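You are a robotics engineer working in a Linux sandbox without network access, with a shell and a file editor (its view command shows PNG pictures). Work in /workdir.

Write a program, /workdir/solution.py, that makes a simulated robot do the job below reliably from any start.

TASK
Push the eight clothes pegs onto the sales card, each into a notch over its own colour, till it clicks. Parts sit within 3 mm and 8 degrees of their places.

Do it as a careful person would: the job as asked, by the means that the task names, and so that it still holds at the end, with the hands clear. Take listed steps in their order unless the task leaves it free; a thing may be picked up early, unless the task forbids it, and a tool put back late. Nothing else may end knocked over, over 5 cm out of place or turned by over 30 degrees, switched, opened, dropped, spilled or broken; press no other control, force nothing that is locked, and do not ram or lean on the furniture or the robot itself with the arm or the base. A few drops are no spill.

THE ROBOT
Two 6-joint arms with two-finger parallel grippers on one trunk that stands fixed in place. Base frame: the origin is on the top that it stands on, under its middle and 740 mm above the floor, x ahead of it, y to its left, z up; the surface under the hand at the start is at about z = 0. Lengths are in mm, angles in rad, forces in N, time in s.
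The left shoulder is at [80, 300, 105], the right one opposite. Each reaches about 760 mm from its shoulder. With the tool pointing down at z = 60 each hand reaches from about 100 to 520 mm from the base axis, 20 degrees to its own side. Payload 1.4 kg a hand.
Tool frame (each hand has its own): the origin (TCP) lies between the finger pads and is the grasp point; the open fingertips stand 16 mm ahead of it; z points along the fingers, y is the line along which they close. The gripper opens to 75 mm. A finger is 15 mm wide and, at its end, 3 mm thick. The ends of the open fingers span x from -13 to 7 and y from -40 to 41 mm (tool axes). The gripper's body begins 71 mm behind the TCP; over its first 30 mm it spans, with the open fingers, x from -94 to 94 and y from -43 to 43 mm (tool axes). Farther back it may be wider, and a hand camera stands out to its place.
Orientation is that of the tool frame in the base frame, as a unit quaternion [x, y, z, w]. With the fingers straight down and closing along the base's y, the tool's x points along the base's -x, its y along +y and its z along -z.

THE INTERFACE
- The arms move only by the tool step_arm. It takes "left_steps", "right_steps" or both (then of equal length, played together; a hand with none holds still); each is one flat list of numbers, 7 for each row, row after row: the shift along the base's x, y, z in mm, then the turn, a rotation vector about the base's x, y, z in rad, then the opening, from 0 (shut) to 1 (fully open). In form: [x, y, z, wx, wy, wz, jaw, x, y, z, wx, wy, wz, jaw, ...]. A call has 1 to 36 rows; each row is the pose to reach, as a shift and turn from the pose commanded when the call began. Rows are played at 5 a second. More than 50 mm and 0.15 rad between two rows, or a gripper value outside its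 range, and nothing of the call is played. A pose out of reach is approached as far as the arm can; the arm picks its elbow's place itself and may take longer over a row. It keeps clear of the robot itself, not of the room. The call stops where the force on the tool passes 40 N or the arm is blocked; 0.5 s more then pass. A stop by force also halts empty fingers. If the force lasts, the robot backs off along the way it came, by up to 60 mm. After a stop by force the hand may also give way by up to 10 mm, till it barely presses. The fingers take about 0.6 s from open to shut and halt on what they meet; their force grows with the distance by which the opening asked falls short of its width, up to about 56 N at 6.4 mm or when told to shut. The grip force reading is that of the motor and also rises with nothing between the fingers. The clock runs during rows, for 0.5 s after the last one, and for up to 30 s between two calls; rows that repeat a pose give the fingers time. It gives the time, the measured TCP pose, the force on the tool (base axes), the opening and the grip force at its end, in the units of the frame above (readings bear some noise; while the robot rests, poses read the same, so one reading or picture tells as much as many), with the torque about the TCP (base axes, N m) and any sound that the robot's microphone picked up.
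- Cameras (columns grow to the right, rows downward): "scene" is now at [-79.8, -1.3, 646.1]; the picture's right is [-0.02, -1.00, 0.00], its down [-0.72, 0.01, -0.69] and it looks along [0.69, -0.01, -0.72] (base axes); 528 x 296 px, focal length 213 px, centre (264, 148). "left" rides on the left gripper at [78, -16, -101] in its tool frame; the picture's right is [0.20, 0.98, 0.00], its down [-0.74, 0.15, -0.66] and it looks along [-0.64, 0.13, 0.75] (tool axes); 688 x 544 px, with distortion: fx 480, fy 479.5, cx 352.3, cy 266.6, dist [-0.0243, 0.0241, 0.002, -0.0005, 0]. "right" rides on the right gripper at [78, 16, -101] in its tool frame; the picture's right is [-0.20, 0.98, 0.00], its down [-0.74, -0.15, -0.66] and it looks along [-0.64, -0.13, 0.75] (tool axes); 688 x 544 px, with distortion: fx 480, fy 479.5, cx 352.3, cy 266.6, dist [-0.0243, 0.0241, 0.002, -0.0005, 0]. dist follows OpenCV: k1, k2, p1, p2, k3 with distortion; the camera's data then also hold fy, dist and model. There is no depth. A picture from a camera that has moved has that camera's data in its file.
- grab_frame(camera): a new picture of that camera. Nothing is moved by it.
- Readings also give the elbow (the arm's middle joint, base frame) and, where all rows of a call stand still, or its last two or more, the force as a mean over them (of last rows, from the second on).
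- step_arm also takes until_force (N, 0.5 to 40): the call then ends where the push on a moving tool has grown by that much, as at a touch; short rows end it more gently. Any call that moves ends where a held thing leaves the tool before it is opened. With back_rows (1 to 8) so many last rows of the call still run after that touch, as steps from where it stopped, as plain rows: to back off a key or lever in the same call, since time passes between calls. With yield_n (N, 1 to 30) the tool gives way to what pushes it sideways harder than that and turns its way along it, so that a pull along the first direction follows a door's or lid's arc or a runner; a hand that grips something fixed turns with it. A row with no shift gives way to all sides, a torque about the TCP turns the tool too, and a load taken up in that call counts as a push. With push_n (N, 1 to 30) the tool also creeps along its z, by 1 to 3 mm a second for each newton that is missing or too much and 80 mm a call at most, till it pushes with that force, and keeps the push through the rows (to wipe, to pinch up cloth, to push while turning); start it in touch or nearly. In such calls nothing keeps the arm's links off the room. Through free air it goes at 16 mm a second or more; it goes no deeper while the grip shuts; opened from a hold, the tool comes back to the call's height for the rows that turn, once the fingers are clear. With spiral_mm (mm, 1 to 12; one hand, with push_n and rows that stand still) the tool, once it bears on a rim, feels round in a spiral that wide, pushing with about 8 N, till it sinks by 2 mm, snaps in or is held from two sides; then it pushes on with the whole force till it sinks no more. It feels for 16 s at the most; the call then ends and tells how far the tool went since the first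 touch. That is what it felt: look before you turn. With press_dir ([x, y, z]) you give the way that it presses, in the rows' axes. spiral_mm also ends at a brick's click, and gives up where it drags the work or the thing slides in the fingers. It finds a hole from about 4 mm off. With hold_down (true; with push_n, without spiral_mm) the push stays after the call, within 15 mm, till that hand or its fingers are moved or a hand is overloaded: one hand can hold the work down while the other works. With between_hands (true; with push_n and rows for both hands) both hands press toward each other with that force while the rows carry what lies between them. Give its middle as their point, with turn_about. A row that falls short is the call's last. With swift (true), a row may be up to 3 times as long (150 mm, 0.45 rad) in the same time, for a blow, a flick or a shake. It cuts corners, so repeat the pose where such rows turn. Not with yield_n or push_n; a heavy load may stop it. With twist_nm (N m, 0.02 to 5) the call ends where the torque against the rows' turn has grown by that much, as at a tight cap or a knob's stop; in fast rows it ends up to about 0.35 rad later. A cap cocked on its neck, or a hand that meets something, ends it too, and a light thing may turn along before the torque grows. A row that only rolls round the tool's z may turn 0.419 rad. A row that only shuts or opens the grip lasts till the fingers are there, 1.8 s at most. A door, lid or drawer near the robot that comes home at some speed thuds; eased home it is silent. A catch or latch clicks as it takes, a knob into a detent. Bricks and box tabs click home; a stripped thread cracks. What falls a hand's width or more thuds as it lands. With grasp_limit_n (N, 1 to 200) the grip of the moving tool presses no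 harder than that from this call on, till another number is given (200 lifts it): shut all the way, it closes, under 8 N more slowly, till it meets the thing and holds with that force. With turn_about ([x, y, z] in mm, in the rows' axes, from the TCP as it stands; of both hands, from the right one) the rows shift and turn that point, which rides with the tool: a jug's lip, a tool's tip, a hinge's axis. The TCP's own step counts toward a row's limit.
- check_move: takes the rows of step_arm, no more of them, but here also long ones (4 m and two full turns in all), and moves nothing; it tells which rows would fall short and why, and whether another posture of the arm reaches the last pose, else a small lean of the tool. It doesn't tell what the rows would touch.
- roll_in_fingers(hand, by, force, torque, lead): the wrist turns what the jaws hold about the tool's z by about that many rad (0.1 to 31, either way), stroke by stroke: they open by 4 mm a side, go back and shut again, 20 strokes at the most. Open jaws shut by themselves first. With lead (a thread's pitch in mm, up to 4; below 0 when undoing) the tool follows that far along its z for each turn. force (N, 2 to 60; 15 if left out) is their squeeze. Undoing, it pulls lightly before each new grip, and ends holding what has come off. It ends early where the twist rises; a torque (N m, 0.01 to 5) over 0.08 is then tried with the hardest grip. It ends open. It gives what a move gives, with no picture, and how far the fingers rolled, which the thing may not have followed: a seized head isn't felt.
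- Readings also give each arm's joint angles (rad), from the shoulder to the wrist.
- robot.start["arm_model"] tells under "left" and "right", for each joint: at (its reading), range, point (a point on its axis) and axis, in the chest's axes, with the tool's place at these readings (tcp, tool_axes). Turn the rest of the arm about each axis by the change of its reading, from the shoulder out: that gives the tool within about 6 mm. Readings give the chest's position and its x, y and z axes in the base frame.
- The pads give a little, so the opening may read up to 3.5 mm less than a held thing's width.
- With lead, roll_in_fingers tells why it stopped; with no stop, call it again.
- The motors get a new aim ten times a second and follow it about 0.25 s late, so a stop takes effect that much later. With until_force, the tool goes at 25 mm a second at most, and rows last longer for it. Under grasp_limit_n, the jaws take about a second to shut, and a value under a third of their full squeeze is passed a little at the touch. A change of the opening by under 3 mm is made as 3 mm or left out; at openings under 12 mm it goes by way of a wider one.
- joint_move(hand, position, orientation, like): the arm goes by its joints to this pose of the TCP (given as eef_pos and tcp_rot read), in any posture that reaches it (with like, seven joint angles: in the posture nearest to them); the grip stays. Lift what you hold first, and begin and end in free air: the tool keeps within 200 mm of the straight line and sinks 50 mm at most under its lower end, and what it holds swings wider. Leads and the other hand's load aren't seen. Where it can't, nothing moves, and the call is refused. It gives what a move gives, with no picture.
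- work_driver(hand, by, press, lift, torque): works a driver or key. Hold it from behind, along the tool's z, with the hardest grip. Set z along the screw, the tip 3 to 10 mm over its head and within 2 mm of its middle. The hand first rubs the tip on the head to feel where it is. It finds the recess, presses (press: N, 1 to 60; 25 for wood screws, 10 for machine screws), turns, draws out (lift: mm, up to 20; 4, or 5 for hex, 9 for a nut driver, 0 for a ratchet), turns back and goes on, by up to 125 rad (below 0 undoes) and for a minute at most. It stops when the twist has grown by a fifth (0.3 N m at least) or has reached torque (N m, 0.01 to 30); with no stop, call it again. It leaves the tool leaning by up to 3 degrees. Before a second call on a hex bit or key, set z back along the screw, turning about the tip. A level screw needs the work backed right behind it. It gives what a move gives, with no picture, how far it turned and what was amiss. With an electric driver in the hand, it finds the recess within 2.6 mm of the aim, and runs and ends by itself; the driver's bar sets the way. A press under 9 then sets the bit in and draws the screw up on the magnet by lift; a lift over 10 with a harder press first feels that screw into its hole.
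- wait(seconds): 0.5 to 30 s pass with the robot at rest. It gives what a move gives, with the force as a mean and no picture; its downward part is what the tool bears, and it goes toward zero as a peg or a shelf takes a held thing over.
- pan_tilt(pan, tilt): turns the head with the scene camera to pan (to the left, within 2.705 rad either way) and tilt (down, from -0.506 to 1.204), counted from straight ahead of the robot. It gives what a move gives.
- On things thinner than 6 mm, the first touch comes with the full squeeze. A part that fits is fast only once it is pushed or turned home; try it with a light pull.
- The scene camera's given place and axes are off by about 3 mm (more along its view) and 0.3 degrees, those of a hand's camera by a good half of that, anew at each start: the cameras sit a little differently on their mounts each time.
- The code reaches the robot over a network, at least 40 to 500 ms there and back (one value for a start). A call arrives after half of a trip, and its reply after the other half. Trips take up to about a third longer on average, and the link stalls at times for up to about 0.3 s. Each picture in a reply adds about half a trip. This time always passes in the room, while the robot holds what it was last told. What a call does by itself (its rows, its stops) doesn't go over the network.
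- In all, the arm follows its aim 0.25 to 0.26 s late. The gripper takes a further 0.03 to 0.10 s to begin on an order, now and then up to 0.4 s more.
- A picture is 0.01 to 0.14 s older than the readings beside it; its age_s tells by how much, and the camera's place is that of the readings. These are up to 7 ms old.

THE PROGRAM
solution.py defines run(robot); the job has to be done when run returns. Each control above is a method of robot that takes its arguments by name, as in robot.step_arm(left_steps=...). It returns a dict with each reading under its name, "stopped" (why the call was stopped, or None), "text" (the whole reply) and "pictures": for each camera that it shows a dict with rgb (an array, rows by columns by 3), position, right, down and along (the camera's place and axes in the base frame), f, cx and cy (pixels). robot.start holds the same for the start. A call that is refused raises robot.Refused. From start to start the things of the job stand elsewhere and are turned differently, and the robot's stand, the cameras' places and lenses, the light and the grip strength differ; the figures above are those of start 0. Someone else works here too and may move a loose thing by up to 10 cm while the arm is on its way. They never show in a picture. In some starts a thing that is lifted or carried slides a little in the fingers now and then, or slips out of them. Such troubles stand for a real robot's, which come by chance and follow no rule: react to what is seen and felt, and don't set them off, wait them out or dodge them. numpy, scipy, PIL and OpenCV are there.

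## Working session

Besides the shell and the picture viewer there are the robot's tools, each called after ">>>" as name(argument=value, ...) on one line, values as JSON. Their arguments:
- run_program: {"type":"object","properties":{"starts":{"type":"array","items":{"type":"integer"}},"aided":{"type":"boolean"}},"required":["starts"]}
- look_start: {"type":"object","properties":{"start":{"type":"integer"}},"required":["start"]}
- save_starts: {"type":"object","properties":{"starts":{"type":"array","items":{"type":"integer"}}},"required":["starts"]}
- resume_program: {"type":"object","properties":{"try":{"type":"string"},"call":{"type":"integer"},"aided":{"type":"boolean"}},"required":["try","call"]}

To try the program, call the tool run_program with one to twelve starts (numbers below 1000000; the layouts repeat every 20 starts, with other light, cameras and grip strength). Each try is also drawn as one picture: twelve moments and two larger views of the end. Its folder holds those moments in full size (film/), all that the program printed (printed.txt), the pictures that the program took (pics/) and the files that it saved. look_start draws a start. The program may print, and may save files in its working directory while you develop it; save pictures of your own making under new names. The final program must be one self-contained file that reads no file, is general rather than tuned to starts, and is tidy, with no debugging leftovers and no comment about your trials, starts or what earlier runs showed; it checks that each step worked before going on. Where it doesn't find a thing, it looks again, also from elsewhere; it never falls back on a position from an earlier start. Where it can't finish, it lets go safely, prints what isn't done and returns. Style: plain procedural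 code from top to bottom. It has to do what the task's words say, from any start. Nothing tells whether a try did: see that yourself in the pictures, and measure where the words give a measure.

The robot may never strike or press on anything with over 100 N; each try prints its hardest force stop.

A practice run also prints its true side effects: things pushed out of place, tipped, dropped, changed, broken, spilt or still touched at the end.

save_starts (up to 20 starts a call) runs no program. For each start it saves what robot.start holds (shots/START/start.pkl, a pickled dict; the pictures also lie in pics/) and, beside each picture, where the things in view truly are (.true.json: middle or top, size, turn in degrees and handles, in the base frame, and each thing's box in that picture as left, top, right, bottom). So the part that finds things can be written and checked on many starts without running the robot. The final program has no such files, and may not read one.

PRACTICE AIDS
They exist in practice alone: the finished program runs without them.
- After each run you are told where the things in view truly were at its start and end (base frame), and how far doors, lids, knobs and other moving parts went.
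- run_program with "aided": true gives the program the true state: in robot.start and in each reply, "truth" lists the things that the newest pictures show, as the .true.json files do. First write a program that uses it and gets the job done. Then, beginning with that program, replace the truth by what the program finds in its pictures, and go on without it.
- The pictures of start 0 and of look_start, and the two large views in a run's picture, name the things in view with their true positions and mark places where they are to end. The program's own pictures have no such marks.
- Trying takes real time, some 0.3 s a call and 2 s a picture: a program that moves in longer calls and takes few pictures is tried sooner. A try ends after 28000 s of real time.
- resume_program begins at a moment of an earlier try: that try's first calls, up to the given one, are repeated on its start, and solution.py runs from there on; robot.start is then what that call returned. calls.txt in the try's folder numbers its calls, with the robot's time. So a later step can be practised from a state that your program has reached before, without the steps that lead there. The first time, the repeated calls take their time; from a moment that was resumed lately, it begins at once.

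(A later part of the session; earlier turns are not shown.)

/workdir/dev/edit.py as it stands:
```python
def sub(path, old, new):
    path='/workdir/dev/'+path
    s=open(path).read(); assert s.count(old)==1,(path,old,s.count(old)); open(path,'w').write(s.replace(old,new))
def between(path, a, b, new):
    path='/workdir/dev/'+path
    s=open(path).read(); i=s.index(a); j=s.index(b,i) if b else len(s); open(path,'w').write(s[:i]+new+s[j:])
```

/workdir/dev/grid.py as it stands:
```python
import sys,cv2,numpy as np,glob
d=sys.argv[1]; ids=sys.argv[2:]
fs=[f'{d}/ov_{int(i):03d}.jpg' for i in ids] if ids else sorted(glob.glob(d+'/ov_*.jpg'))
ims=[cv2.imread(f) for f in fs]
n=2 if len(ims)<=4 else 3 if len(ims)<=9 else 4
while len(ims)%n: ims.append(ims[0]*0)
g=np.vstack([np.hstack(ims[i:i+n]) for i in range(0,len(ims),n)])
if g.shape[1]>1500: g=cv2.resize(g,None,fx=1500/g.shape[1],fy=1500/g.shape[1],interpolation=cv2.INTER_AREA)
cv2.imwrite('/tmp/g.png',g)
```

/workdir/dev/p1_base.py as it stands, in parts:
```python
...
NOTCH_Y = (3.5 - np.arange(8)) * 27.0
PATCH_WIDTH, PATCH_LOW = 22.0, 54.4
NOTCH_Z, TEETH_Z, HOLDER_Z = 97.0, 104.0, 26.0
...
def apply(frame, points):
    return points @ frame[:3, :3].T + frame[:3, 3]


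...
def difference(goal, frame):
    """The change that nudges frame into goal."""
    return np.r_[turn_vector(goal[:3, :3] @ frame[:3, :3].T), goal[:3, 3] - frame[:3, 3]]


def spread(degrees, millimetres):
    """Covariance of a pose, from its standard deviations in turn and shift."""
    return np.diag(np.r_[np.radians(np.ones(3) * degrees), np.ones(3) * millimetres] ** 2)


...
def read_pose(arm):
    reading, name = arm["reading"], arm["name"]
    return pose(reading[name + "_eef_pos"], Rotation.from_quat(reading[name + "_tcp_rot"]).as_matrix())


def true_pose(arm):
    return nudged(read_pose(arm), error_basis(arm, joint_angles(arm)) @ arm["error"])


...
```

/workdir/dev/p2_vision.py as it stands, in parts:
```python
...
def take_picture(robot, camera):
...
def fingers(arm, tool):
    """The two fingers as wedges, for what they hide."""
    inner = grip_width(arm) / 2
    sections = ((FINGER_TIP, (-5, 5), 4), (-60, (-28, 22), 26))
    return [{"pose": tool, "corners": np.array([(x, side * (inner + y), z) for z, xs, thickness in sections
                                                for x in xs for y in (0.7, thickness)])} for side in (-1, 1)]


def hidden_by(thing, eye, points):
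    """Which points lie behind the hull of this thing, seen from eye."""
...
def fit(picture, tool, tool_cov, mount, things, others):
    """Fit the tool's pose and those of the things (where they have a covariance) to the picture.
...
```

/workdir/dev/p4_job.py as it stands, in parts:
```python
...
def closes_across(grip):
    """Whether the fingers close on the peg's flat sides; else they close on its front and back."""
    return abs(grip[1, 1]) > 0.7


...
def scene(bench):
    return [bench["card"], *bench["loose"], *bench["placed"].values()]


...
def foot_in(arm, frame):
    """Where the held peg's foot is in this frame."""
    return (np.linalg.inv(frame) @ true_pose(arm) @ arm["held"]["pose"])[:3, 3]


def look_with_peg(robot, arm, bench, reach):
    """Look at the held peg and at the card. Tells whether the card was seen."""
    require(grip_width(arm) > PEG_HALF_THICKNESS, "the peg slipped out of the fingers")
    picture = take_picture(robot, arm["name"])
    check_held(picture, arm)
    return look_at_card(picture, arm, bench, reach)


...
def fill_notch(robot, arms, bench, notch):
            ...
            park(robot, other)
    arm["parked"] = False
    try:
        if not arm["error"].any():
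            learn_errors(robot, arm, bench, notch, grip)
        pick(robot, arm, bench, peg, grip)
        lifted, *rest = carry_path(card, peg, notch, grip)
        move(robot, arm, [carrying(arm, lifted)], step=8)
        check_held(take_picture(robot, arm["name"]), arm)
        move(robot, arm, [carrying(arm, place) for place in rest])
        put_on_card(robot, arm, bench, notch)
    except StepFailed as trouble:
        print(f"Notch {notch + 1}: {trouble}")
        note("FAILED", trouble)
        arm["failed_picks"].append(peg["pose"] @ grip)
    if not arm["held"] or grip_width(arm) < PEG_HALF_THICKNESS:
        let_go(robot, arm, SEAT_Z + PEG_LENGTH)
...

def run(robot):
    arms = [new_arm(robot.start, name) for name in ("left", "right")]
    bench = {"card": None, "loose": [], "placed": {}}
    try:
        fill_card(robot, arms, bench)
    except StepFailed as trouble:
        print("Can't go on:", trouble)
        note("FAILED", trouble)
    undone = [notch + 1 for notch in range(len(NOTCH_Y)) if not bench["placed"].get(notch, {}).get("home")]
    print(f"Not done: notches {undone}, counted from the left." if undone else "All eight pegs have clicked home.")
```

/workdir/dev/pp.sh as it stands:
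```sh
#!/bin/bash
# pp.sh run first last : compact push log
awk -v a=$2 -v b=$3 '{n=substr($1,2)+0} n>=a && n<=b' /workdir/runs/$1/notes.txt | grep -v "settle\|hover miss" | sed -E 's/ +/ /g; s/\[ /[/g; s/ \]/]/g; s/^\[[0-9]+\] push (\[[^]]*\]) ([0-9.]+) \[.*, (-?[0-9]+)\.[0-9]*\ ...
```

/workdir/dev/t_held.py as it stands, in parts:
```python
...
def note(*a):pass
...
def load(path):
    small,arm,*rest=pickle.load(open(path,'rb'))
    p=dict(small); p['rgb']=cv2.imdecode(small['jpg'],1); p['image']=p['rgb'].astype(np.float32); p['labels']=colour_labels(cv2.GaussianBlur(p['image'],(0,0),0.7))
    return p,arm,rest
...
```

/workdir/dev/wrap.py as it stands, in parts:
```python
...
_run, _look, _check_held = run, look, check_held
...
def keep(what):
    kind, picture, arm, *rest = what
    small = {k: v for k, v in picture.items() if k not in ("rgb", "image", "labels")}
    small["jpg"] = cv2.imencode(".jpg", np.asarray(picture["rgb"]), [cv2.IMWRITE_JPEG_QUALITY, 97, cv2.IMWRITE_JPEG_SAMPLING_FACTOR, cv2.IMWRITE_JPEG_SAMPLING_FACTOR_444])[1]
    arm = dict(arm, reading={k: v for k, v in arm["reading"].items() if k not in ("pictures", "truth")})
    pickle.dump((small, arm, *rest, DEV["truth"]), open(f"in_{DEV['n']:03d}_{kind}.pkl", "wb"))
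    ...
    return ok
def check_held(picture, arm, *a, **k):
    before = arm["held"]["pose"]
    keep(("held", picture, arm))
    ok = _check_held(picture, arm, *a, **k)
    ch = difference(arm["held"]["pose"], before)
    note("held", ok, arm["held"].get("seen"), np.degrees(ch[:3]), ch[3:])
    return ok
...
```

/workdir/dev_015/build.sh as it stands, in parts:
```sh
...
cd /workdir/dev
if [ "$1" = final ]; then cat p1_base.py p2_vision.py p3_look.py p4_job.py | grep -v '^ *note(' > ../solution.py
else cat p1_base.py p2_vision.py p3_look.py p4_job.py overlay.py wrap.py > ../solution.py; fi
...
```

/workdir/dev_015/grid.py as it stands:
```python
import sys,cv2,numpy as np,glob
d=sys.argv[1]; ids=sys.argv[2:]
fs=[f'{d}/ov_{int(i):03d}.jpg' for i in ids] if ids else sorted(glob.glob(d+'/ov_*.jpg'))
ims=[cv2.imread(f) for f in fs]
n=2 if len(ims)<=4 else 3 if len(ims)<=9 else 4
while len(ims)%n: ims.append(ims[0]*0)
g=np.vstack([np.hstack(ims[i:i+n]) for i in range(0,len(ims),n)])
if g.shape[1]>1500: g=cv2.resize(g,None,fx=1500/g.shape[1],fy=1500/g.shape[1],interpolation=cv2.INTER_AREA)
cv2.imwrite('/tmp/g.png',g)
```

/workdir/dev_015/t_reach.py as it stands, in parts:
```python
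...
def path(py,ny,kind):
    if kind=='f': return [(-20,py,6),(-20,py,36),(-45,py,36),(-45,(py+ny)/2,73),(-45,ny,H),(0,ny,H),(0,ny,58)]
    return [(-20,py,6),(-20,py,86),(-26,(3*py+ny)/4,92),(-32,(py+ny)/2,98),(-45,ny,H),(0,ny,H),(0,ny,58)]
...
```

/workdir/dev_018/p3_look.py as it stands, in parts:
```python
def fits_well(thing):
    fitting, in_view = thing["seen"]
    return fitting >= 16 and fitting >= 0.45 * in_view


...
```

```bash
cd /workdir; dev/pp.sh 022_start56 320 372 | cut -c1-330; grep -c snap runs/022_start56/notes.txt; python3 dev/t_held.py runs/022_start41 177 179;  python3 dev/t_held.py runs/022_start56 272 320; cp runs/022_start41/ov_177.jpg runs/022_start56/ov_177.jpg;  cp runs/022_start41/ov_179.jpg runs/022_start56/ov_179.jpg; python3 dev/grid.py runs/022_start56 177 179 272 320
```

```text
[320] held False (19, 85) [0. 0. 0.] [0. 0. 0.]
[320] look right False [(0, 0)] [0. 0. 0.] [0. 0. 0.] held centre [-2.2 -15.3 96.7] 
[320] * slide 1.8821507093406122
[-2.2 -15.1 60.4]2.7 [-1.9 -15.1 60.1]5.4 [-1.9 -15.1 59.9]8.1 [-1.7 -15.3 59.5]10.8 [-1.3 -15.9 59.1]13.5 [-0.9 -16.4 58.7]16.1 [-1. -16.5 58.5]18.9 [-0.7 -17.2 57.9]21.5 [-2.1 -18.4 53.5]22.8 [-2. -18.5 52.4]25.3 [-1.8 -18.8 52.1]28.0 [-1.8 -19. 51.8]30.7 [-1.7 -19.7 51.5]33.4 
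[335] unload stuck [-2.4 -15.1 60.8] [-3.0, -2.7, -1.4]
[336] held False (16, 84) [0. 0. 0.] [0. 0. 0.]
[336] look right False [(0, 0)] [0. 0. 0.] [0. 0. 0.] held centre [-2.2 -15.1 96.8] 
[336] * slide 4.560025750133761
[-2.8 -14.9 60.2]2.7 [-2.5 -14.8 60.]5.4 [-2.2 -15.2 59.7]8.2 [-2.2 -15.5 59.5]10.9 [-2.1 -15.9 59.1]13.6 [-1.8 -16.2 58.7]16.3 [-1.4 -16.8 58.4]19.1 [-1.4 -16.9 57.6]21.6 [-2.2 -18.6 53.2]23.0 [-2. -19. 51.9]25.3 [-2.3 -19. 51.7]28.1 [-2.1 -19.3 51.7]30.9 [-2. -19.6 51.3]33.7 
[351] unload stuck [-3.3 -14.8 60.6] [-0.6, -3.0, 0.4]
[352] held False (21, 84) [0. 0. 0.] [0. 0. 0.]
[352] look right False [(0, 0)] [0. 0. 0.] [0. 0. 0.] held centre [-3.1 -14.4 96.6] 
[352] * slide -1.668522264721238
[-2.2 -15.1 60.2]2.6 [-2.4 -14.9 59.8]5.3 [-1.8 -15.4 59.7]8.1 [-1.6 -15.8 59.5]10.8 [-1.5 -15.8 59.]13.5 [-1. -16.2 58.6]16.2 [-1.5 -16.4 58.4]18.9 [-1.3 -16.7 57.5]21.4 [-2. -18.2 53.]22.7 [-2.3 -18.5 52.]25.2 [-1.8 -19. 51.9]27.9 [-2. -19.2 51.5]30.7 [-2.1 -19.3 51.2]33.4 
[367] unload stuck [-2.6 -14.9 60.5] [-2.5, -2.8, 0.6]
[368] step_arm STOPPED: None ['heard: snap']
[371] look right False [(1, 2)] [0. 0. 0.] [0. 0. 0.] 
[371] seated (18, 22) [-0.2 -0.6 -0.2] [-0.2 0.4 0.5]
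8
True (47, 66) [ 0.3  0.3  0.1  0.6 -0.3  0.1]
est centre [265.8  41.5 145.8] axis [-0.9  0.7]
True (57, 62) [-1.7 -5.7 -0.9 -6.8  2.   2.1]
est centre [293.6  43.2 146.2] axis [-7.3 -1.5]
True (47, 87) [-1.8  6.3 -0.6  7.6  2.3 -2.9]
est centre [263.7  27.4 146.3] axis [3.  6.3]
False (19, 85) [0. 0. 0. 0. 0. 0.]
est centre [260.2  29.4  96.7] axis [2.2 0.1]
```

View /tmp/g.png

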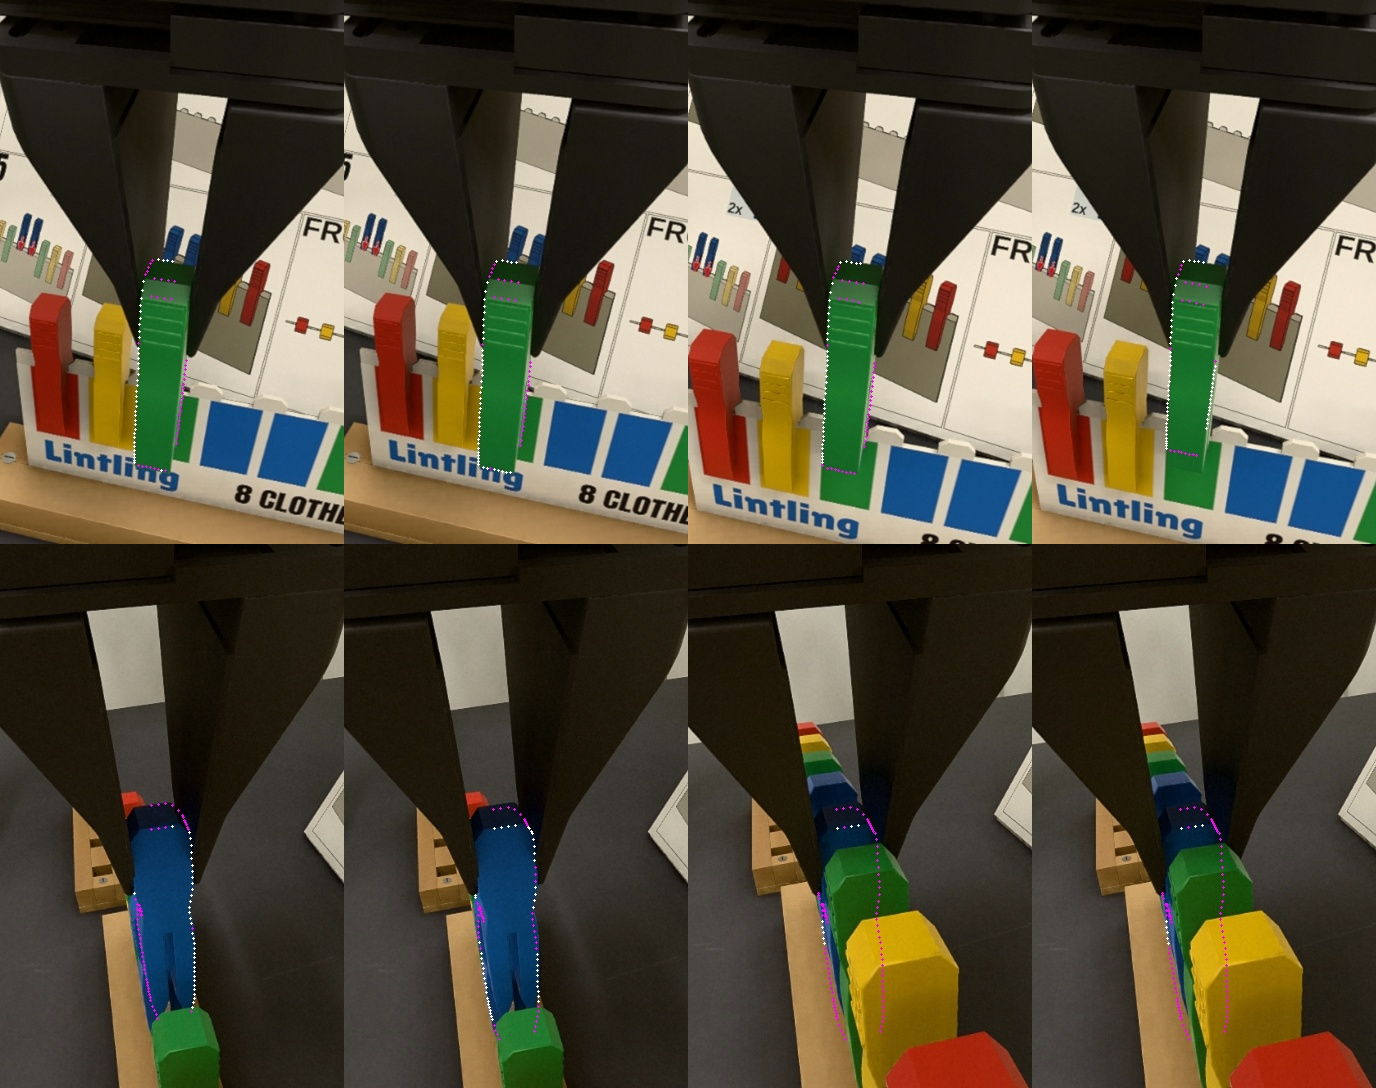

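```bash
cd /workdir; cat > dev/t_prof.py <<'EOF'
import re,glob,sys,numpy as np
np.set_printoptions(precision=1,suppress=True,linewidth=220)
out=[]
for d in sorted(sum((glob.glob(a) for a in sys.argv[1:]),[])):
    P=None
    for l in open(d+'/notes.txt'):
        b=l[l.index(']')+2:].strip()
        if b.startswith('====='): kind=b.split()[-2]
        elif b.startswith('enter'): P=[]
        elif b.startswith('push') and P is not None:
            m=re.match(r'push \[(.*?)\] (\S+)',b); P.append([float(v) for v in m[1].split()]+[float(m[2])])
        elif b.startswith('unload') and P is not None:
            P=np.array(P); z=P[:,2]+.25*P[:,3]
            if P[0,2]>90 and z[-1]<90:
                i=np.flatnonzero((P[:,3]>6)&(z<90))
                out.append((z[i[0]] if len(i) else -1,kind,b.split()[1],d[5:],l.split()[0],P[-1,3],z[-1]))
            P=None
out.sort()
print(len(out)); print(np.array([o[0] for o in out]))
for o in out[:8]: print(o)
print('click loads',np.sort([o[5] for o in out if o[2]=='clicked']))
EOF
python3 dev/t_prof.py 'runs/01[789]*' 'runs/02*'
```

```text
168
[56.9 62.3 63.7 64.  64.1 64.2 64.3 65.8 65.9 67.3 68.3 71.  71.4 73.3 74.  74.  74.  74.2 74.2 74.4 74.4 74.5 74.5 74.6 74.7 74.8 74.8 75.  75.  75.  75.1 75.1 75.2 75.3 75.3 75.3 75.3 75.4 75.4 75.5 75.5 75.6 75.8
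 75.8 75.8 75.8 75.9 76.  76.  76.  76.1 76.2 76.2 76.2 76.3 76.5 76.5 76.5 76.6 76.6 76.7 76.7 76.7 76.7 76.7 76.7 76.8 76.8 76.8 76.8 76.8 76.8 76.8 76.9 76.9 77.  77.  77.  77.1 77.2 77.2 77.3 77.4 77.4 77.6 77.7
 77.8 77.8 77.9 77.9 78.  78.  78.1 78.2 78.2 78.2 78.4 78.4 78.7 79.1 79.2 79.3 79.4 79.8 79.8 79.9 80.1 80.2 80.3 80.5 80.5 80.7 80.8 81.  81.1 81.2 81.2 81.3 81.5 81.9 81.9 82.  82.  82.1 82.1 82.2 82.3 82.3 82.3
 82.4 82.4 82.4 82.5 82.6 82.6 82.7 82.7 82.9 83.  83.1 83.2 83.2 83.2 83.3 83.3 83.4 83.5 83.5 83.5 83.6 83.6 83.7 83.8 83.8 83.9 84.1 84.5 84.6 85.1 85.2 85.5 85.8 85.8 86.5 87.4 87.8 89.4 89.5]
(np.float64(56.875), 'A', 'stuck', '022_start41', '[202]', np.float64(28.1), np.float64(54.225))
(np.float64(62.349999999999994), 'B', 'clicked', '017_start30', '[270]', np.float64(6.2), np.float64(62.349999999999994))
(np.float64(63.7), 'B', 'clicked', '022_start50', '[275]', np.float64(7.6), np.float64(61.9))
(np.float64(63.974999999999994), 'B', 'clicked', '022_start49', '[270]', np.float64(22.8), np.float64(59.900000000000006))
(np.float64(64.075), 'A', 'clicked', '022_start48', '[50]', np.float64(23.8), np.float64(55.050000000000004))
(np.float64(64.15), 'B', 'clicked', '021_start22', '[172]', np.float64(18.2), np.float64(58.65))
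(np.float64(64.275), 'B', 'clicked', '022_start40', '[202]', np.float64(23.3), np.float64(57.625))
(np.float64(65.8), 'B', 'clicked', '017_start27', '[130]', np.float64(22.7), np.float64(60.574999999999996))
click loads [ 6.2  7.6  8.9  9.1  9.1  9.8 10.3 10.4 10.6 10.8 10.9 10.9 11.1 11.4 11.5 11.6 11.8 12.  12.1 12.2 12.3 12.5 12.5 12.6 12.7 12.7 12.8 12.8 12.9 12.9 12.9 12.9 12.9 13.1 13.1 13.2 13.3 13.3 13.3 13.7 13.7 13.7 14.
 14.  14.2 14.2 14.3 14.4 14.4 14.4 14.5 14.5 14.5 14.6 14.7 14.7 14.7 14.7 14.9 15.  15.  15.  15.  15.  15.2 15.2 15.2 15.3 15.4 15.6 15.7 15.7 15.8 16.  16.1 16.1 16.2 16.2 16.2 16.2 16.2 16.3 16.3 16.3 16.4 16.4
 16.5 16.6 16.6 16.6 16.7 16.7 16.7 16.8 16.9 17.3 17.4 17.5 17.5 17.6 17.6 17.6 17.7 17.8 18.1 18.2 18.3 18.3 18.4 18.4 18.4 18.6 18.7 18.7 18.9 19.  19.  19.  19.1 19.1 19.3 19.4 19.6 19.6 19.6 19.7 19.9 20.  20.1
 20.1 20.2 20.2 20.7 20.8 20.8 20.9 20.9 20.9 21.1 21.3 21.5 22.3 22.4 22.4 22.5 22.7 22.8 22.9 23.1 23.3 23.6 23.7 23.8 24.  24.2 24.4 24.8 24.9 25.9 26.  26.6]
```

```bash
cd /workdir/dev; cat > e1.py <<'EOF'
from edit import *
between('p3_look.py','def check_held(',None,'''def in_the_open(arm, scene):
    """Whether the held peg's lower half shows clearly: nothing is before it, and nothing of its colour behind."""
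    tool, colour, card = true_pose(arm), arm["held"]["colour"], scene[0]
    eye = apply(tool, arm["camera"])
    points = apply(tool @ arm["held"]["pose"], np.array(list(itertools.product((-9, 0, 9), (-8, 0, 8), (-5, 10, 25)))))
    patch = np.array(list(itertools.product((-1, 1), (-PATCH_WIDTH / 2, PATCH_WIDTH / 2), (PATCH_LOW, NOTCH_Z))))
    alike = [peg for peg in scene[1:] if peg["colour"] == colour]
    alike += [{"pose": card["pose"], "corners": patch + [0, y, 0]}
              for y, printed in zip(NOTCH_Y, card["colours"]) if printed == colour]
    return not (any(hidden_by(thing, eye, points).any() for thing in scene)
                or any(hidden_by(thing, eye, eye + 5 * (points - eye)).any() for thing in alike))


def check_held(picture, arm, scene):
    """Fit the held peg anew where it shows clearly, since it may slide or turn between the pads."""
    if not in_the_open(arm, scene):
        return
    held, hand = arm["held"], np.eye(4)
    mount = np.linalg.inv(read_pose(arm)) @ picture["pose"]
    grip = held["expected"]
    turning = np.r_[0, 1, 0, np.cross([0, 1, 0], grip[:3, 3])] * np.radians(1)
    sliding = np.r_[0, 0, 0, grip[:3, 2]]
    peg = dict(held, cov=spread((1, 0.1, 1), (1, 1.5, 1)) + 3 ** 2 * np.outer(turning, turning)
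               + np.outer(sliding, sliding))
    fit(picture, hand, spread(1e-3, 1e-3), mount, [peg], fingers(arm, hand))
    note("held", fits_well(peg), peg["seen"], np.degrees(difference(peg["pose"], held["pose"])[:3]), difference(peg["pose"], held["pose"])[3:])
    if fits_well(peg):
        held["pose"] = peg["pose"]


''')
s=open('p4_job.py').read()
s=s.replace('check_held(picture, arm)','check_held(picture, arm, scene(bench))').replace('check_held(take_picture(robot, arm["name"]), arm)','check_held(take_picture(robot, arm["name"]), arm, scene(bench))')
open('p4_job.py','w').write(s)
between('wrap.py','def check_held(','def run(','''def check_held(picture, arm, scene):
    keep(("held", picture, arm, scene))
    _check_held(picture, arm, scene)
''')
EOF
python3 e1.py; rm e1.py
cat > t_open.py <<'EOF'
import sys,glob,copy,os,re; sys.path.insert(0,'/workdir/dev')
from t_held import *
import collections
tot=collections.Counter()
for d in sorted(glob.glob('/workdir/runs/022*')):
    N={}
    for l in open(d+'/notes.txt'):
        m=re.match(r'\[(\d+)\] held (\w+) (\(.*?\)) \[(.*?)\] \[(.*?)\]',l)
        if m: N[int(m[1])]=(m[2],m[3],np.array(m[5].split(),float))
    looks=sorted(glob.glob(d+'/in_*_look.pkl'))
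    for f in sorted(glob.glob(d+'/in_*_held.pkl')):
        n=int(f[-12:-9]); arm=pickle.load(open(f,'rb'))[1]
        g=[l for l in looks if int(l[-12:-9])>=n][0]; sc=pickle.load(open(g,'rb'))[3]
        foot=foot_in(arm,sc[0]['pose']); stage='lift' if abs(foot[1])>130 else 'lane' if foot[0]<-33 else 'near' if foot[0]<-12 else 'hover'
        kind='A' if closes_across(np.linalg.inv(arm['held']['pose'])) else 'B'
        op=in_the_open(arm,sc); tot[stage,kind,op]+=1
        ok,seen,ch=N[n]
        if np.abs(ch).max()>2.5 or ok=='False': print(d[-2:],n,stage,kind,arm['held']['colour'],'OPEN' if op else 'skip',ok,seen,ch)
print(sorted(tot.items()))
EOF
python3 t_open.py
```

```text
41 24 near A 0 skip True (44, 57) [ 3.3  0.2 -1.2]
41 30 hover A 0 skip True (66, 71) [-3.2 -0.6  1.4]
41 139 near A 1 skip True (59, 65) [-2.6 -0.4  1.1]
41 142 hover A 1 skip True (65, 74) [ 3.8  0.8 -1.6]
41 179 near A 2 skip True (56, 62) [-6.8  2.   2.1]
41 203 hover A 2 skip True (28, 45) [ 7.1 -0.5 -2.4]
41 267 near A 2 skip True (56, 63) [-4.1  1.4  2.5]
41 269 hover A 2 skip True (43, 73) [ 4.6 -1.3 -2.8]
41 310 near A 3 skip True (42, 64) [-2.8  1.2  1.6]
41 348 near A 3 skip True (42, 59) [-3.7 -0.6  0.6]
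41 351 hover A 3 skip True (52, 74) [ 4.8  1.  -0.6]
42 278 near A 3 skip True (40, 54) [-6.7 -1.6  0.9]
42 292 hover A 3 skip True (53, 82) [ 5.3  1.4 -1.1]
43 22 near A 0 skip True (48, 50) [ 2.6  0.3 -1. ]
46 172 near A 2 skip True (45, 56) [-4.6  1.9  2.5]
46 174 hover A 2 skip True (42, 66) [ 5.8 -2.1 -3.1]
46 204 hover A 2 skip True (37, 50) [-4.2  0.8  1.8]
46 307 hover B 3 skip False (33, 78) [0. 0. 0.]
48 16 lift A 0 OPEN True (68, 76) [-0.1 -3.3 -1.2]
48 20 near A 0 skip True (50, 60) [-2.9  0.6  1.2]
48 22 hover A 0 skip True (63, 73) [ 3.9 -0.9 -1.7]
48 70 near A 0 skip True (47, 59) [-3.6  0.1  0.5]
48 75 hover A 0 skip True (59, 70) [ 3.1 -0.3 -1.1]
48 116 hover A 1 skip True (52, 73) [-3.2  0.2  2.9]
48 153 near A 1 skip True (49, 62) [-3.4 -0.5  1.3]
48 157 hover A 1 skip True (67, 74) [ 3.7  1.  -1.2]
48 194 lane A 2 skip True (50, 67) [ 3.8 -0.2 -0.8]
48 196 near A 2 skip True (51, 62) [-6.9  1.4  3.1]
48 200 hover A 2 skip True (58, 74) [ 2.8 -0.9 -1.2]
48 235 lane A 2 skip True (53, 64) [-3.  -0.8  1.6]
48 278 lift B 3 OPEN True (71, 92) [-0.8 -3.4  0.3]
48 328 hover A 3 skip True (55, 73) [ 4.2  0.5 -1.6]
49 59 lane A 0 skip True (48, 68) [ 3.1  0.5 -1.6]
49 61 near A 0 skip True (51, 65) [-5.  -0.7  2.3]
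50 63 hover A 0 skip True (61, 63) [ 2.7 -0.2 -1. ]
50 100 near A 1 skip True (42, 52) [-3.6 -1.1  1.4]
50 103 hover A 1 skip True (50, 62) [ 3.9  1.3 -1.3]
56 266 lift B 3 OPEN True (69, 89) [ 1.1  3.2 -0.8]
56 272 hover B 3 skip True (47, 87) [ 7.6  2.3 -2.9]
56 274 hover B 3 skip False (16, 68) [0. 0. 0.]
56 282 hover B 3 skip True (42, 60) [-7.8 -2.5  2.7]
56 296 hover B 3 skip True (46, 83) [ 6.8  2.  -1.7]
56 299 hover B 3 skip True (43, 94) [ 3.   0.7 -1.1]
56 301 hover B 3 skip False (31, 90) [0. 0. 0.]
56 320 hover B 3 skip False (19, 85) [0. 0. 0.]
56 336 hover B 3 skip False (16, 84) [0. 0. 0.]
56 352 hover B 3 skip False (21, 84) [0. 0. 0.]
[(('hover', 'A', False), 89), (('hover', 'B', False), 49), (('hover', 'B', True), 10), (('lane', 'A', False), 43), (('lane', 'B', True), 37), (('lift', 'A', True), 43), (('lift', 'B', False), 6), (('lift', 'B', True), 31), (('near', 'A', False), 43), (('near', 'B', False), 8), (('near', 'B', True), 29)]
```

```bash
cd /workdir; ls; ls dev; cat dev/build.sh; wc -l dev/p*.py; cat dev/p1_base.py
```

```text
dev
dev_015
dev_018
pics
runs
shots
solution.py
start0
build.sh
cal.pkl
cam.py
edit.py
explore_head.py
grid.py
inject.py
kin.py
m1.py
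m2.py
m3.py
m4.py
m5.py
m6.py
m7.py
m8.py
m9.py
overlay.py
p1_base.py
p2_vision.py
p3_look.py
p4_job.py
pp.sh
s.sh
summ.py
t_b.py
t_body.py
t_cardlooks.py
t_finger.py
t_held.py
t_hist.py
t_l2.py
t_lab.py
t_load.py
t_look.py
t_open.py
t_opts.py
t_park.py
t_path.py
t_pick.py
t_pick1.py
t_plan.py
t_prof.py
t_reach.py
t_scene.py
t_stiff.py
vis.py
wrap.py
#!/bin/bash
cd /workdir/dev
if [ "$1" = final ]; then cat p1_base.py p2_vision.py p3_look.py p4_job.py | grep -v '^ *note(' > ../solution.py
else cat p1_base.py p2_vision.py p3_look.py p4_job.py overlay.py wrap.py > ../solution.py; fi
python3 -m py_compile ../solution.py && rm -rf ../__pycache__
  272 dev/p1_base.py
  293 dev/p2_vision.py
   56 dev/p3_look.py
  358 dev/p4_job.py
  979 total
"""Push eight clothes pegs onto the sales card, each into a notch over its own colour.

The head camera finds the card and the pegs. The arms' readings are some millimetres and degrees
off, so each hand camera fits the outlines of the card's patches and of the pegs; these fits teach
a small error model of the arm, and all poses in this file are true poses in the base frame.
"""
import itertools

import cv2
import numpy as np
from scipy.linalg import block_diag
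from scipy.spatial import ConvexHull
from scipy.spatial.transform import Rotation

COLOURS = ("red", "yellow", "green", "blue")
WHITE, OTHER, OUTSIDE = 4, -1, -2           # pixel labels beside the four colours
UP = np.array([0.0, 0.0, 1.0])

# The card: its origin is on the table under its middle, x through it away from the robot, y along it.
NOTCH_Y = (3.5 - np.arange(8)) * 27.0
PATCH_WIDTH, PATCH_LOW = 22.0, 54.4
NOTCH_Z, TEETH_Z, HOLDER_Z = 97.0, 104.0, 26.0
CARD_HALF_LENGTH = 112.0

# A peg: its origin is in the middle of its foot, z towards its head, y along its slot.
PEG_PROFILE = np.array([(5.3, 0), (7.0, 8), (7.6, 32), (6.6, 44), (8, 52), (8, 68.5), (5, 72)])
PEG_HALF_THICKNESS, PEG_LENGTH, SLOT_DEPTH = 6.0, 72.0, 36.0
POCKET_Z, RACK_Z, POCKET_HALF_SIZE = 6.0, 21.0, np.array([7.6, 6.85, 0])
SEAT_Z = NOTCH_Z - SLOT_DEPTH               # height of the foot of a peg that is home

GRIP_POINT = np.array([0.0, 0.0, 64.0])     # where the TCP holds a peg, in the peg's frame
LANE_X = -45.0                              # pegs are carried along this line in front of the card
HOVER_Z = TEETH_Z + 6                       # height of a peg's foot before it is let down
JAW_RANGE = 75.0
FINGER_TIP = 18.0                           # ahead of the TCP
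SHOULDER_RADIUS = 77.0                      # the hand's camera has to stay this far from the shoulder
JOINTS = [0, 1, 3, 4, 5, 6]                 # the joints of the arm model that move
STIFFNESS = np.array([80, 80, 80, 10, 10, 10]) * 1000.0     # of these joints, N mm a rad
FLEX = 0.25                                 # the links bend by so many mm a newton, unseen by the readings


class StepFailed(Exception):
    """A step of the job didn't work."""


def require(worked, trouble):
    if not worked:
        raise StepFailed(trouble)


# ---------------------------------------------------------------- poses

def turn(vector):
    return Rotation.from_rotvec(vector).as_matrix()


def turn_vector(matrix):
    return Rotation.from_matrix(matrix).as_rotvec()


def pose(position, axes=None):
    matrix = np.eye(4)
    matrix[:3, 3] = position
    if axes is not None:
        matrix[:3, :3] = axes
    return matrix


def apply(frame, points):
    return points @ frame[:3, :3].T + frame[:3, 3]


def shifted(frame, shift):
    return pose(shift) @ frame


def nudged(frame, change):
    """The frame turned about its origin by change[:3] and shifted by change[3:]."""
    return pose(frame[:3, 3] + change[3:], turn(change[:3]) @ frame[:3, :3])


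def difference(goal, frame):
    """The change that nudges frame into goal."""
    return np.r_[turn_vector(goal[:3, :3] @ frame[:3, :3].T), goal[:3, 3] - frame[:3, 3]]


def spread(degrees, millimetres):
    """Covariance of a pose, from its standard deviations in turn and shift."""
    return np.diag(np.r_[np.radians(np.ones(3) * degrees), np.ones(3) * millimetres] ** 2)


def tool_axes(lean, heading):
    """Fingers down, then leaning their tips by lean degrees towards heading (degrees from x)."""
    return turn(np.radians([0, 0, heading])) @ turn(np.radians([0, 180 - lean, 0]))


# ---------------------------------------------------------------- the arms

def new_arm(start, name):
    arm = {"name": name, "side": 1 if name == "left" else -1, "model": start["arm_model"][name],
           "chest": pose(start["chest position"], np.array(start["chest axes"]).T),
           "reading": start, "jaw": JAW_RANGE, "parked": False, "held": None, "clicked": False, "failed_picks": []}
    arm["shoulder"] = apply(arm["chest"], np.array(arm["model"]["point"][1]))
    arm["camera"] = apply(np.linalg.inv(read_pose(arm)), np.array(start["pictures"][name]["position"]))
    forget_errors(arm)
    return arm


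def forget_errors(arm):
    """Begin the arm's error model afresh; its terms are the columns of error_basis."""
    sizes = np.r_[np.radians([0.5, 1, 1, 1.5, 1.5, 1.5, 1.5, 1.5, 1.5]), 4, 4, 4, np.radians([0.7] * 3), 5, 5]
    arm["error"], arm["error_cov"] = np.zeros(len(sizes)), np.diag(sizes ** 2)


def kinematics(arm, angles):
    """The tool's pose at these joint angles, its Jacobian, and the levers that make the arm sag."""
    model, frame, axes, points = arm["model"], arm["chest"], [], []
    for joint, angle in zip(JOINTS, angles):
        axis, point = np.array(model["axis"][joint]), np.array(model["point"][joint])
        axes.append(frame[:3, :3] @ axis)
        points.append(apply(frame, point))
        rotation = turn(axis * (angle - model["at"][joint]))
        frame = frame @ pose(point - rotation @ point, rotation)
    tool = frame @ pose(model["tcp"], np.array(model["tool_axes"]).T)
    axes, points = np.array(axes), np.array(points)
    jacobian = np.hstack([axes, np.cross(axes, tool[:3, 3] - points)]).T
    levers = (np.cross(UP, points[5] - points[1:3]) * axes[1:3]).sum(1) / 300
    return tool, jacobian, levers


def joint_angles(arm):
    return np.array(arm["reading"][arm["name"] + "_joint angles"])[JOINTS]


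def solve_joints(arm, goal):
    """Joint angles for a pose, and the room (rad) left to their limits and to a straight elbow; below 0 if none."""
    angles, weight = np.array(arm["model"]["at"])[JOINTS], np.r_[200, 200, 200, 1, 1, 1]
    for _ in range(40):
        tool, jacobian, _ = kinematics(arm, angles)
        miss, jacobian = difference(goal, tool) * weight, jacobian * weight[:, None]
        if np.linalg.norm(miss) < 0.5:
            low, high = np.array(arm["model"]["range"])[JOINTS].T
            return angles, min((angles - low).min(), (high - angles).min(), (angles[2] - 0.5) / 3)
        step = np.linalg.solve(jacobian.T @ jacobian + 50 * np.eye(6), jacobian.T @ miss)
        angles = angles + step * min(1, 0.4 / np.abs(step).max())
    return angles, -1.0


def keeping_wrist(arm, angles, position):
    """These joint angles, with the first three changed to bring the tool to a position close by."""
    for _ in range(3):
        tool, jacobian, _ = kinematics(arm, angles)
        angles = angles + np.r_[np.linalg.solve(jacobian[3:, :3], position - tool[:3, 3]), 0, 0, 0]
    return angles


def in_range(arm, read):
    """This pose, shifted and turned a little if the camera would meet the shoulder or the wrist its limits."""
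    away = apply(read, arm["camera"]) - arm["shoulder"]
    read = shifted(read, away * max(0, (SHOULDER_RADIUS + 6) / np.linalg.norm(away) - 1))
    note("* shoulder", np.linalg.norm(away).round()) if np.linalg.norm(away) < SHOULDER_RADIUS + 6 else 0
    angles, (low, high) = solve_joints(arm, read)[0], np.array(arm["model"]["range"])[JOINTS].T
    allowed = np.r_[angles[:3], np.clip(angles, low + 0.02, high - 0.02)[3:]]
    if np.allclose(angles, allowed):
        return read
    note("* clamp", np.degrees(allowed - angles).round(1)[3:])
    return kinematics(arm, keeping_wrist(arm, allowed, read[:3, 3]))[0]


def shoulder_gap(arm, path):
    """How far the hand's camera stays off the shoulder on straight lines through these poses."""
    cameras = np.array([apply(tool, arm["camera"]) for tool in path]) - arm["shoulder"]
    return np.linalg.norm(np.linspace(cameras[:-1], cameras[1:], 12), axis=2).min() - SHOULDER_RADIUS


def error_basis(arm, angles):
    """How offsets of the joints and the tool, sag, and a misjudged card each move the tool from its reading."""
    tool, jacobian, levers = kinematics(arm, angles)
    return np.c_[jacobian, block_diag(tool[:3, :3], tool[:3, :3]), jacobian[:, 1:3] * levers,
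                 np.r_[UP, np.cross(UP, tool[:3, 3])], np.eye(6)[:, 3:5]]


def read_pose(arm):
    reading, name = arm["reading"], arm["name"]
    return pose(reading[name + "_eef_pos"], Rotation.from_quat(reading[name + "_tcp_rot"]).as_matrix())


def true_pose(arm):
    return nudged(read_pose(arm), error_basis(arm, joint_angles(arm)) @ arm["error"])


def as_read(arm, goal):
    """What the readings say when the tool truly is at goal."""
    read = goal
    for _ in range(2):
        read = nudged(goal, -error_basis(arm, solve_joints(arm, read)[0]) @ arm["error"])
    return read


def play(robot, arm, changes):
    """One call of step_arm; each change is a turn and shift from the pose now commanded."""
    rows = [float(v) for change in changes for v in (*change[3:], *change[:3], arm["jaw"] / JAW_RANGE)]
    try:
        arm["reading"] = robot.step_arm(**{arm["name"] + "_steps": rows})
    except robot.Refused as refusal:
        raise StepFailed(refusal) from None
    arm["clicked"] |= any(sound in arm["reading"].get("heard", "") for sound in ("snap", "click"))
    return arm["reading"]


def follow(robot, arm, path):
    """Play a path of poses, as they are read."""
    path = [read_pose(arm)] + [in_range(arm, row) for row in path + path[-1:]]
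    for first in range(0, len(path) - 1, 36):
        stopped = play(robot, arm, [difference(row, path[first]) for row in path[first + 1:first + 37]])["stopped"]
        require(not stopped, stopped)
    require(np.linalg.norm(difference(path[-1], read_pose(arm))[3:]) < 25, "the arm fell short")


def move(robot, arm, goals, step=25.0):
    """Go through the poses in straight lines, step mm a row."""
    path = [read_pose(arm)]
    for goal in goals:
        begin = path[-1]
        change = difference(as_read(arm, goal), begin)
        count = int(max(np.linalg.norm(change[3:]) / step, np.linalg.norm(change[:3]) / 0.1)) + 1
        path += [nudged(begin, change * (i + 1) / count) for i in range(count)]
    follow(robot, arm, path[1:])


def swing(robot, arm, goal):
    """Go to a far pose in an arch that keeps off the shoulder; the wrist turns evenly, so it stays in range."""
    first, last = joint_angles(arm), solve_joints(arm, as_read(arm, goal))[0]
    begin, end = (kinematics(arm, angles)[0][:3, 3] - arm["shoulder"] for angles in (first, last))
    nearest = min(200, np.linalg.norm(begin[:2]), np.linalg.norm(end[:2]))
    angles, path = first, [read_pose(arm)]
    for share in (1 - np.cos(np.linspace(0, np.pi, 150)[1:])) / 2:
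        point = begin + share * (end - begin) + UP * 120 * np.sqrt(share * (1 - share))
        point[:2] *= max(1, nearest / np.linalg.norm(point[:2]))
        angles = keeping_wrist(arm, np.r_[angles[:3], (first + share * (last - first))[3:]], arm["shoulder"] + point)
        tool = kinematics(arm, angles)[0]
        change = difference(tool, path[-1])
        if np.linalg.norm(change[3:]) > 22 or np.linalg.norm(change[:3]) > 0.08 or share == 1:
            path.append(tool)
    follow(robot, arm, path[1:])


def settle(robot, arm, goal, within=(0.7, 0.7, 2.0)):
    """Take out what the joints' friction leaves of a move."""
    target = in_range(arm, as_read(arm, goal))
    miss = difference(target, read_pose(arm))
    for _ in range(4):
        if (np.abs(miss[3:]) < within).all() and np.linalg.norm(miss[:3]) < 0.02:
            break
        if np.linalg.norm(miss[3:]) > 8 or np.linalg.norm(miss[:3]) > 0.08:
            move(robot, arm, [goal], step=10)
        else:
            play(robot, arm, [0.8 * miss] * 2)
        miss = difference(target, read_pose(arm))
        note("settle", np.degrees(miss[:3]), miss[3:])
    require(np.linalg.norm(miss[3:]) < 5 and np.linalg.norm(miss[:3]) < 0.08, "the hand didn't get to its place")


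def grip_width(arm):
    return arm["reading"][arm["name"] + "_grip_width"]


def set_jaw(robot, arm, opening):
    arm["jaw"] = opening
    play(robot, arm, [np.zeros(6)] * 4)
```

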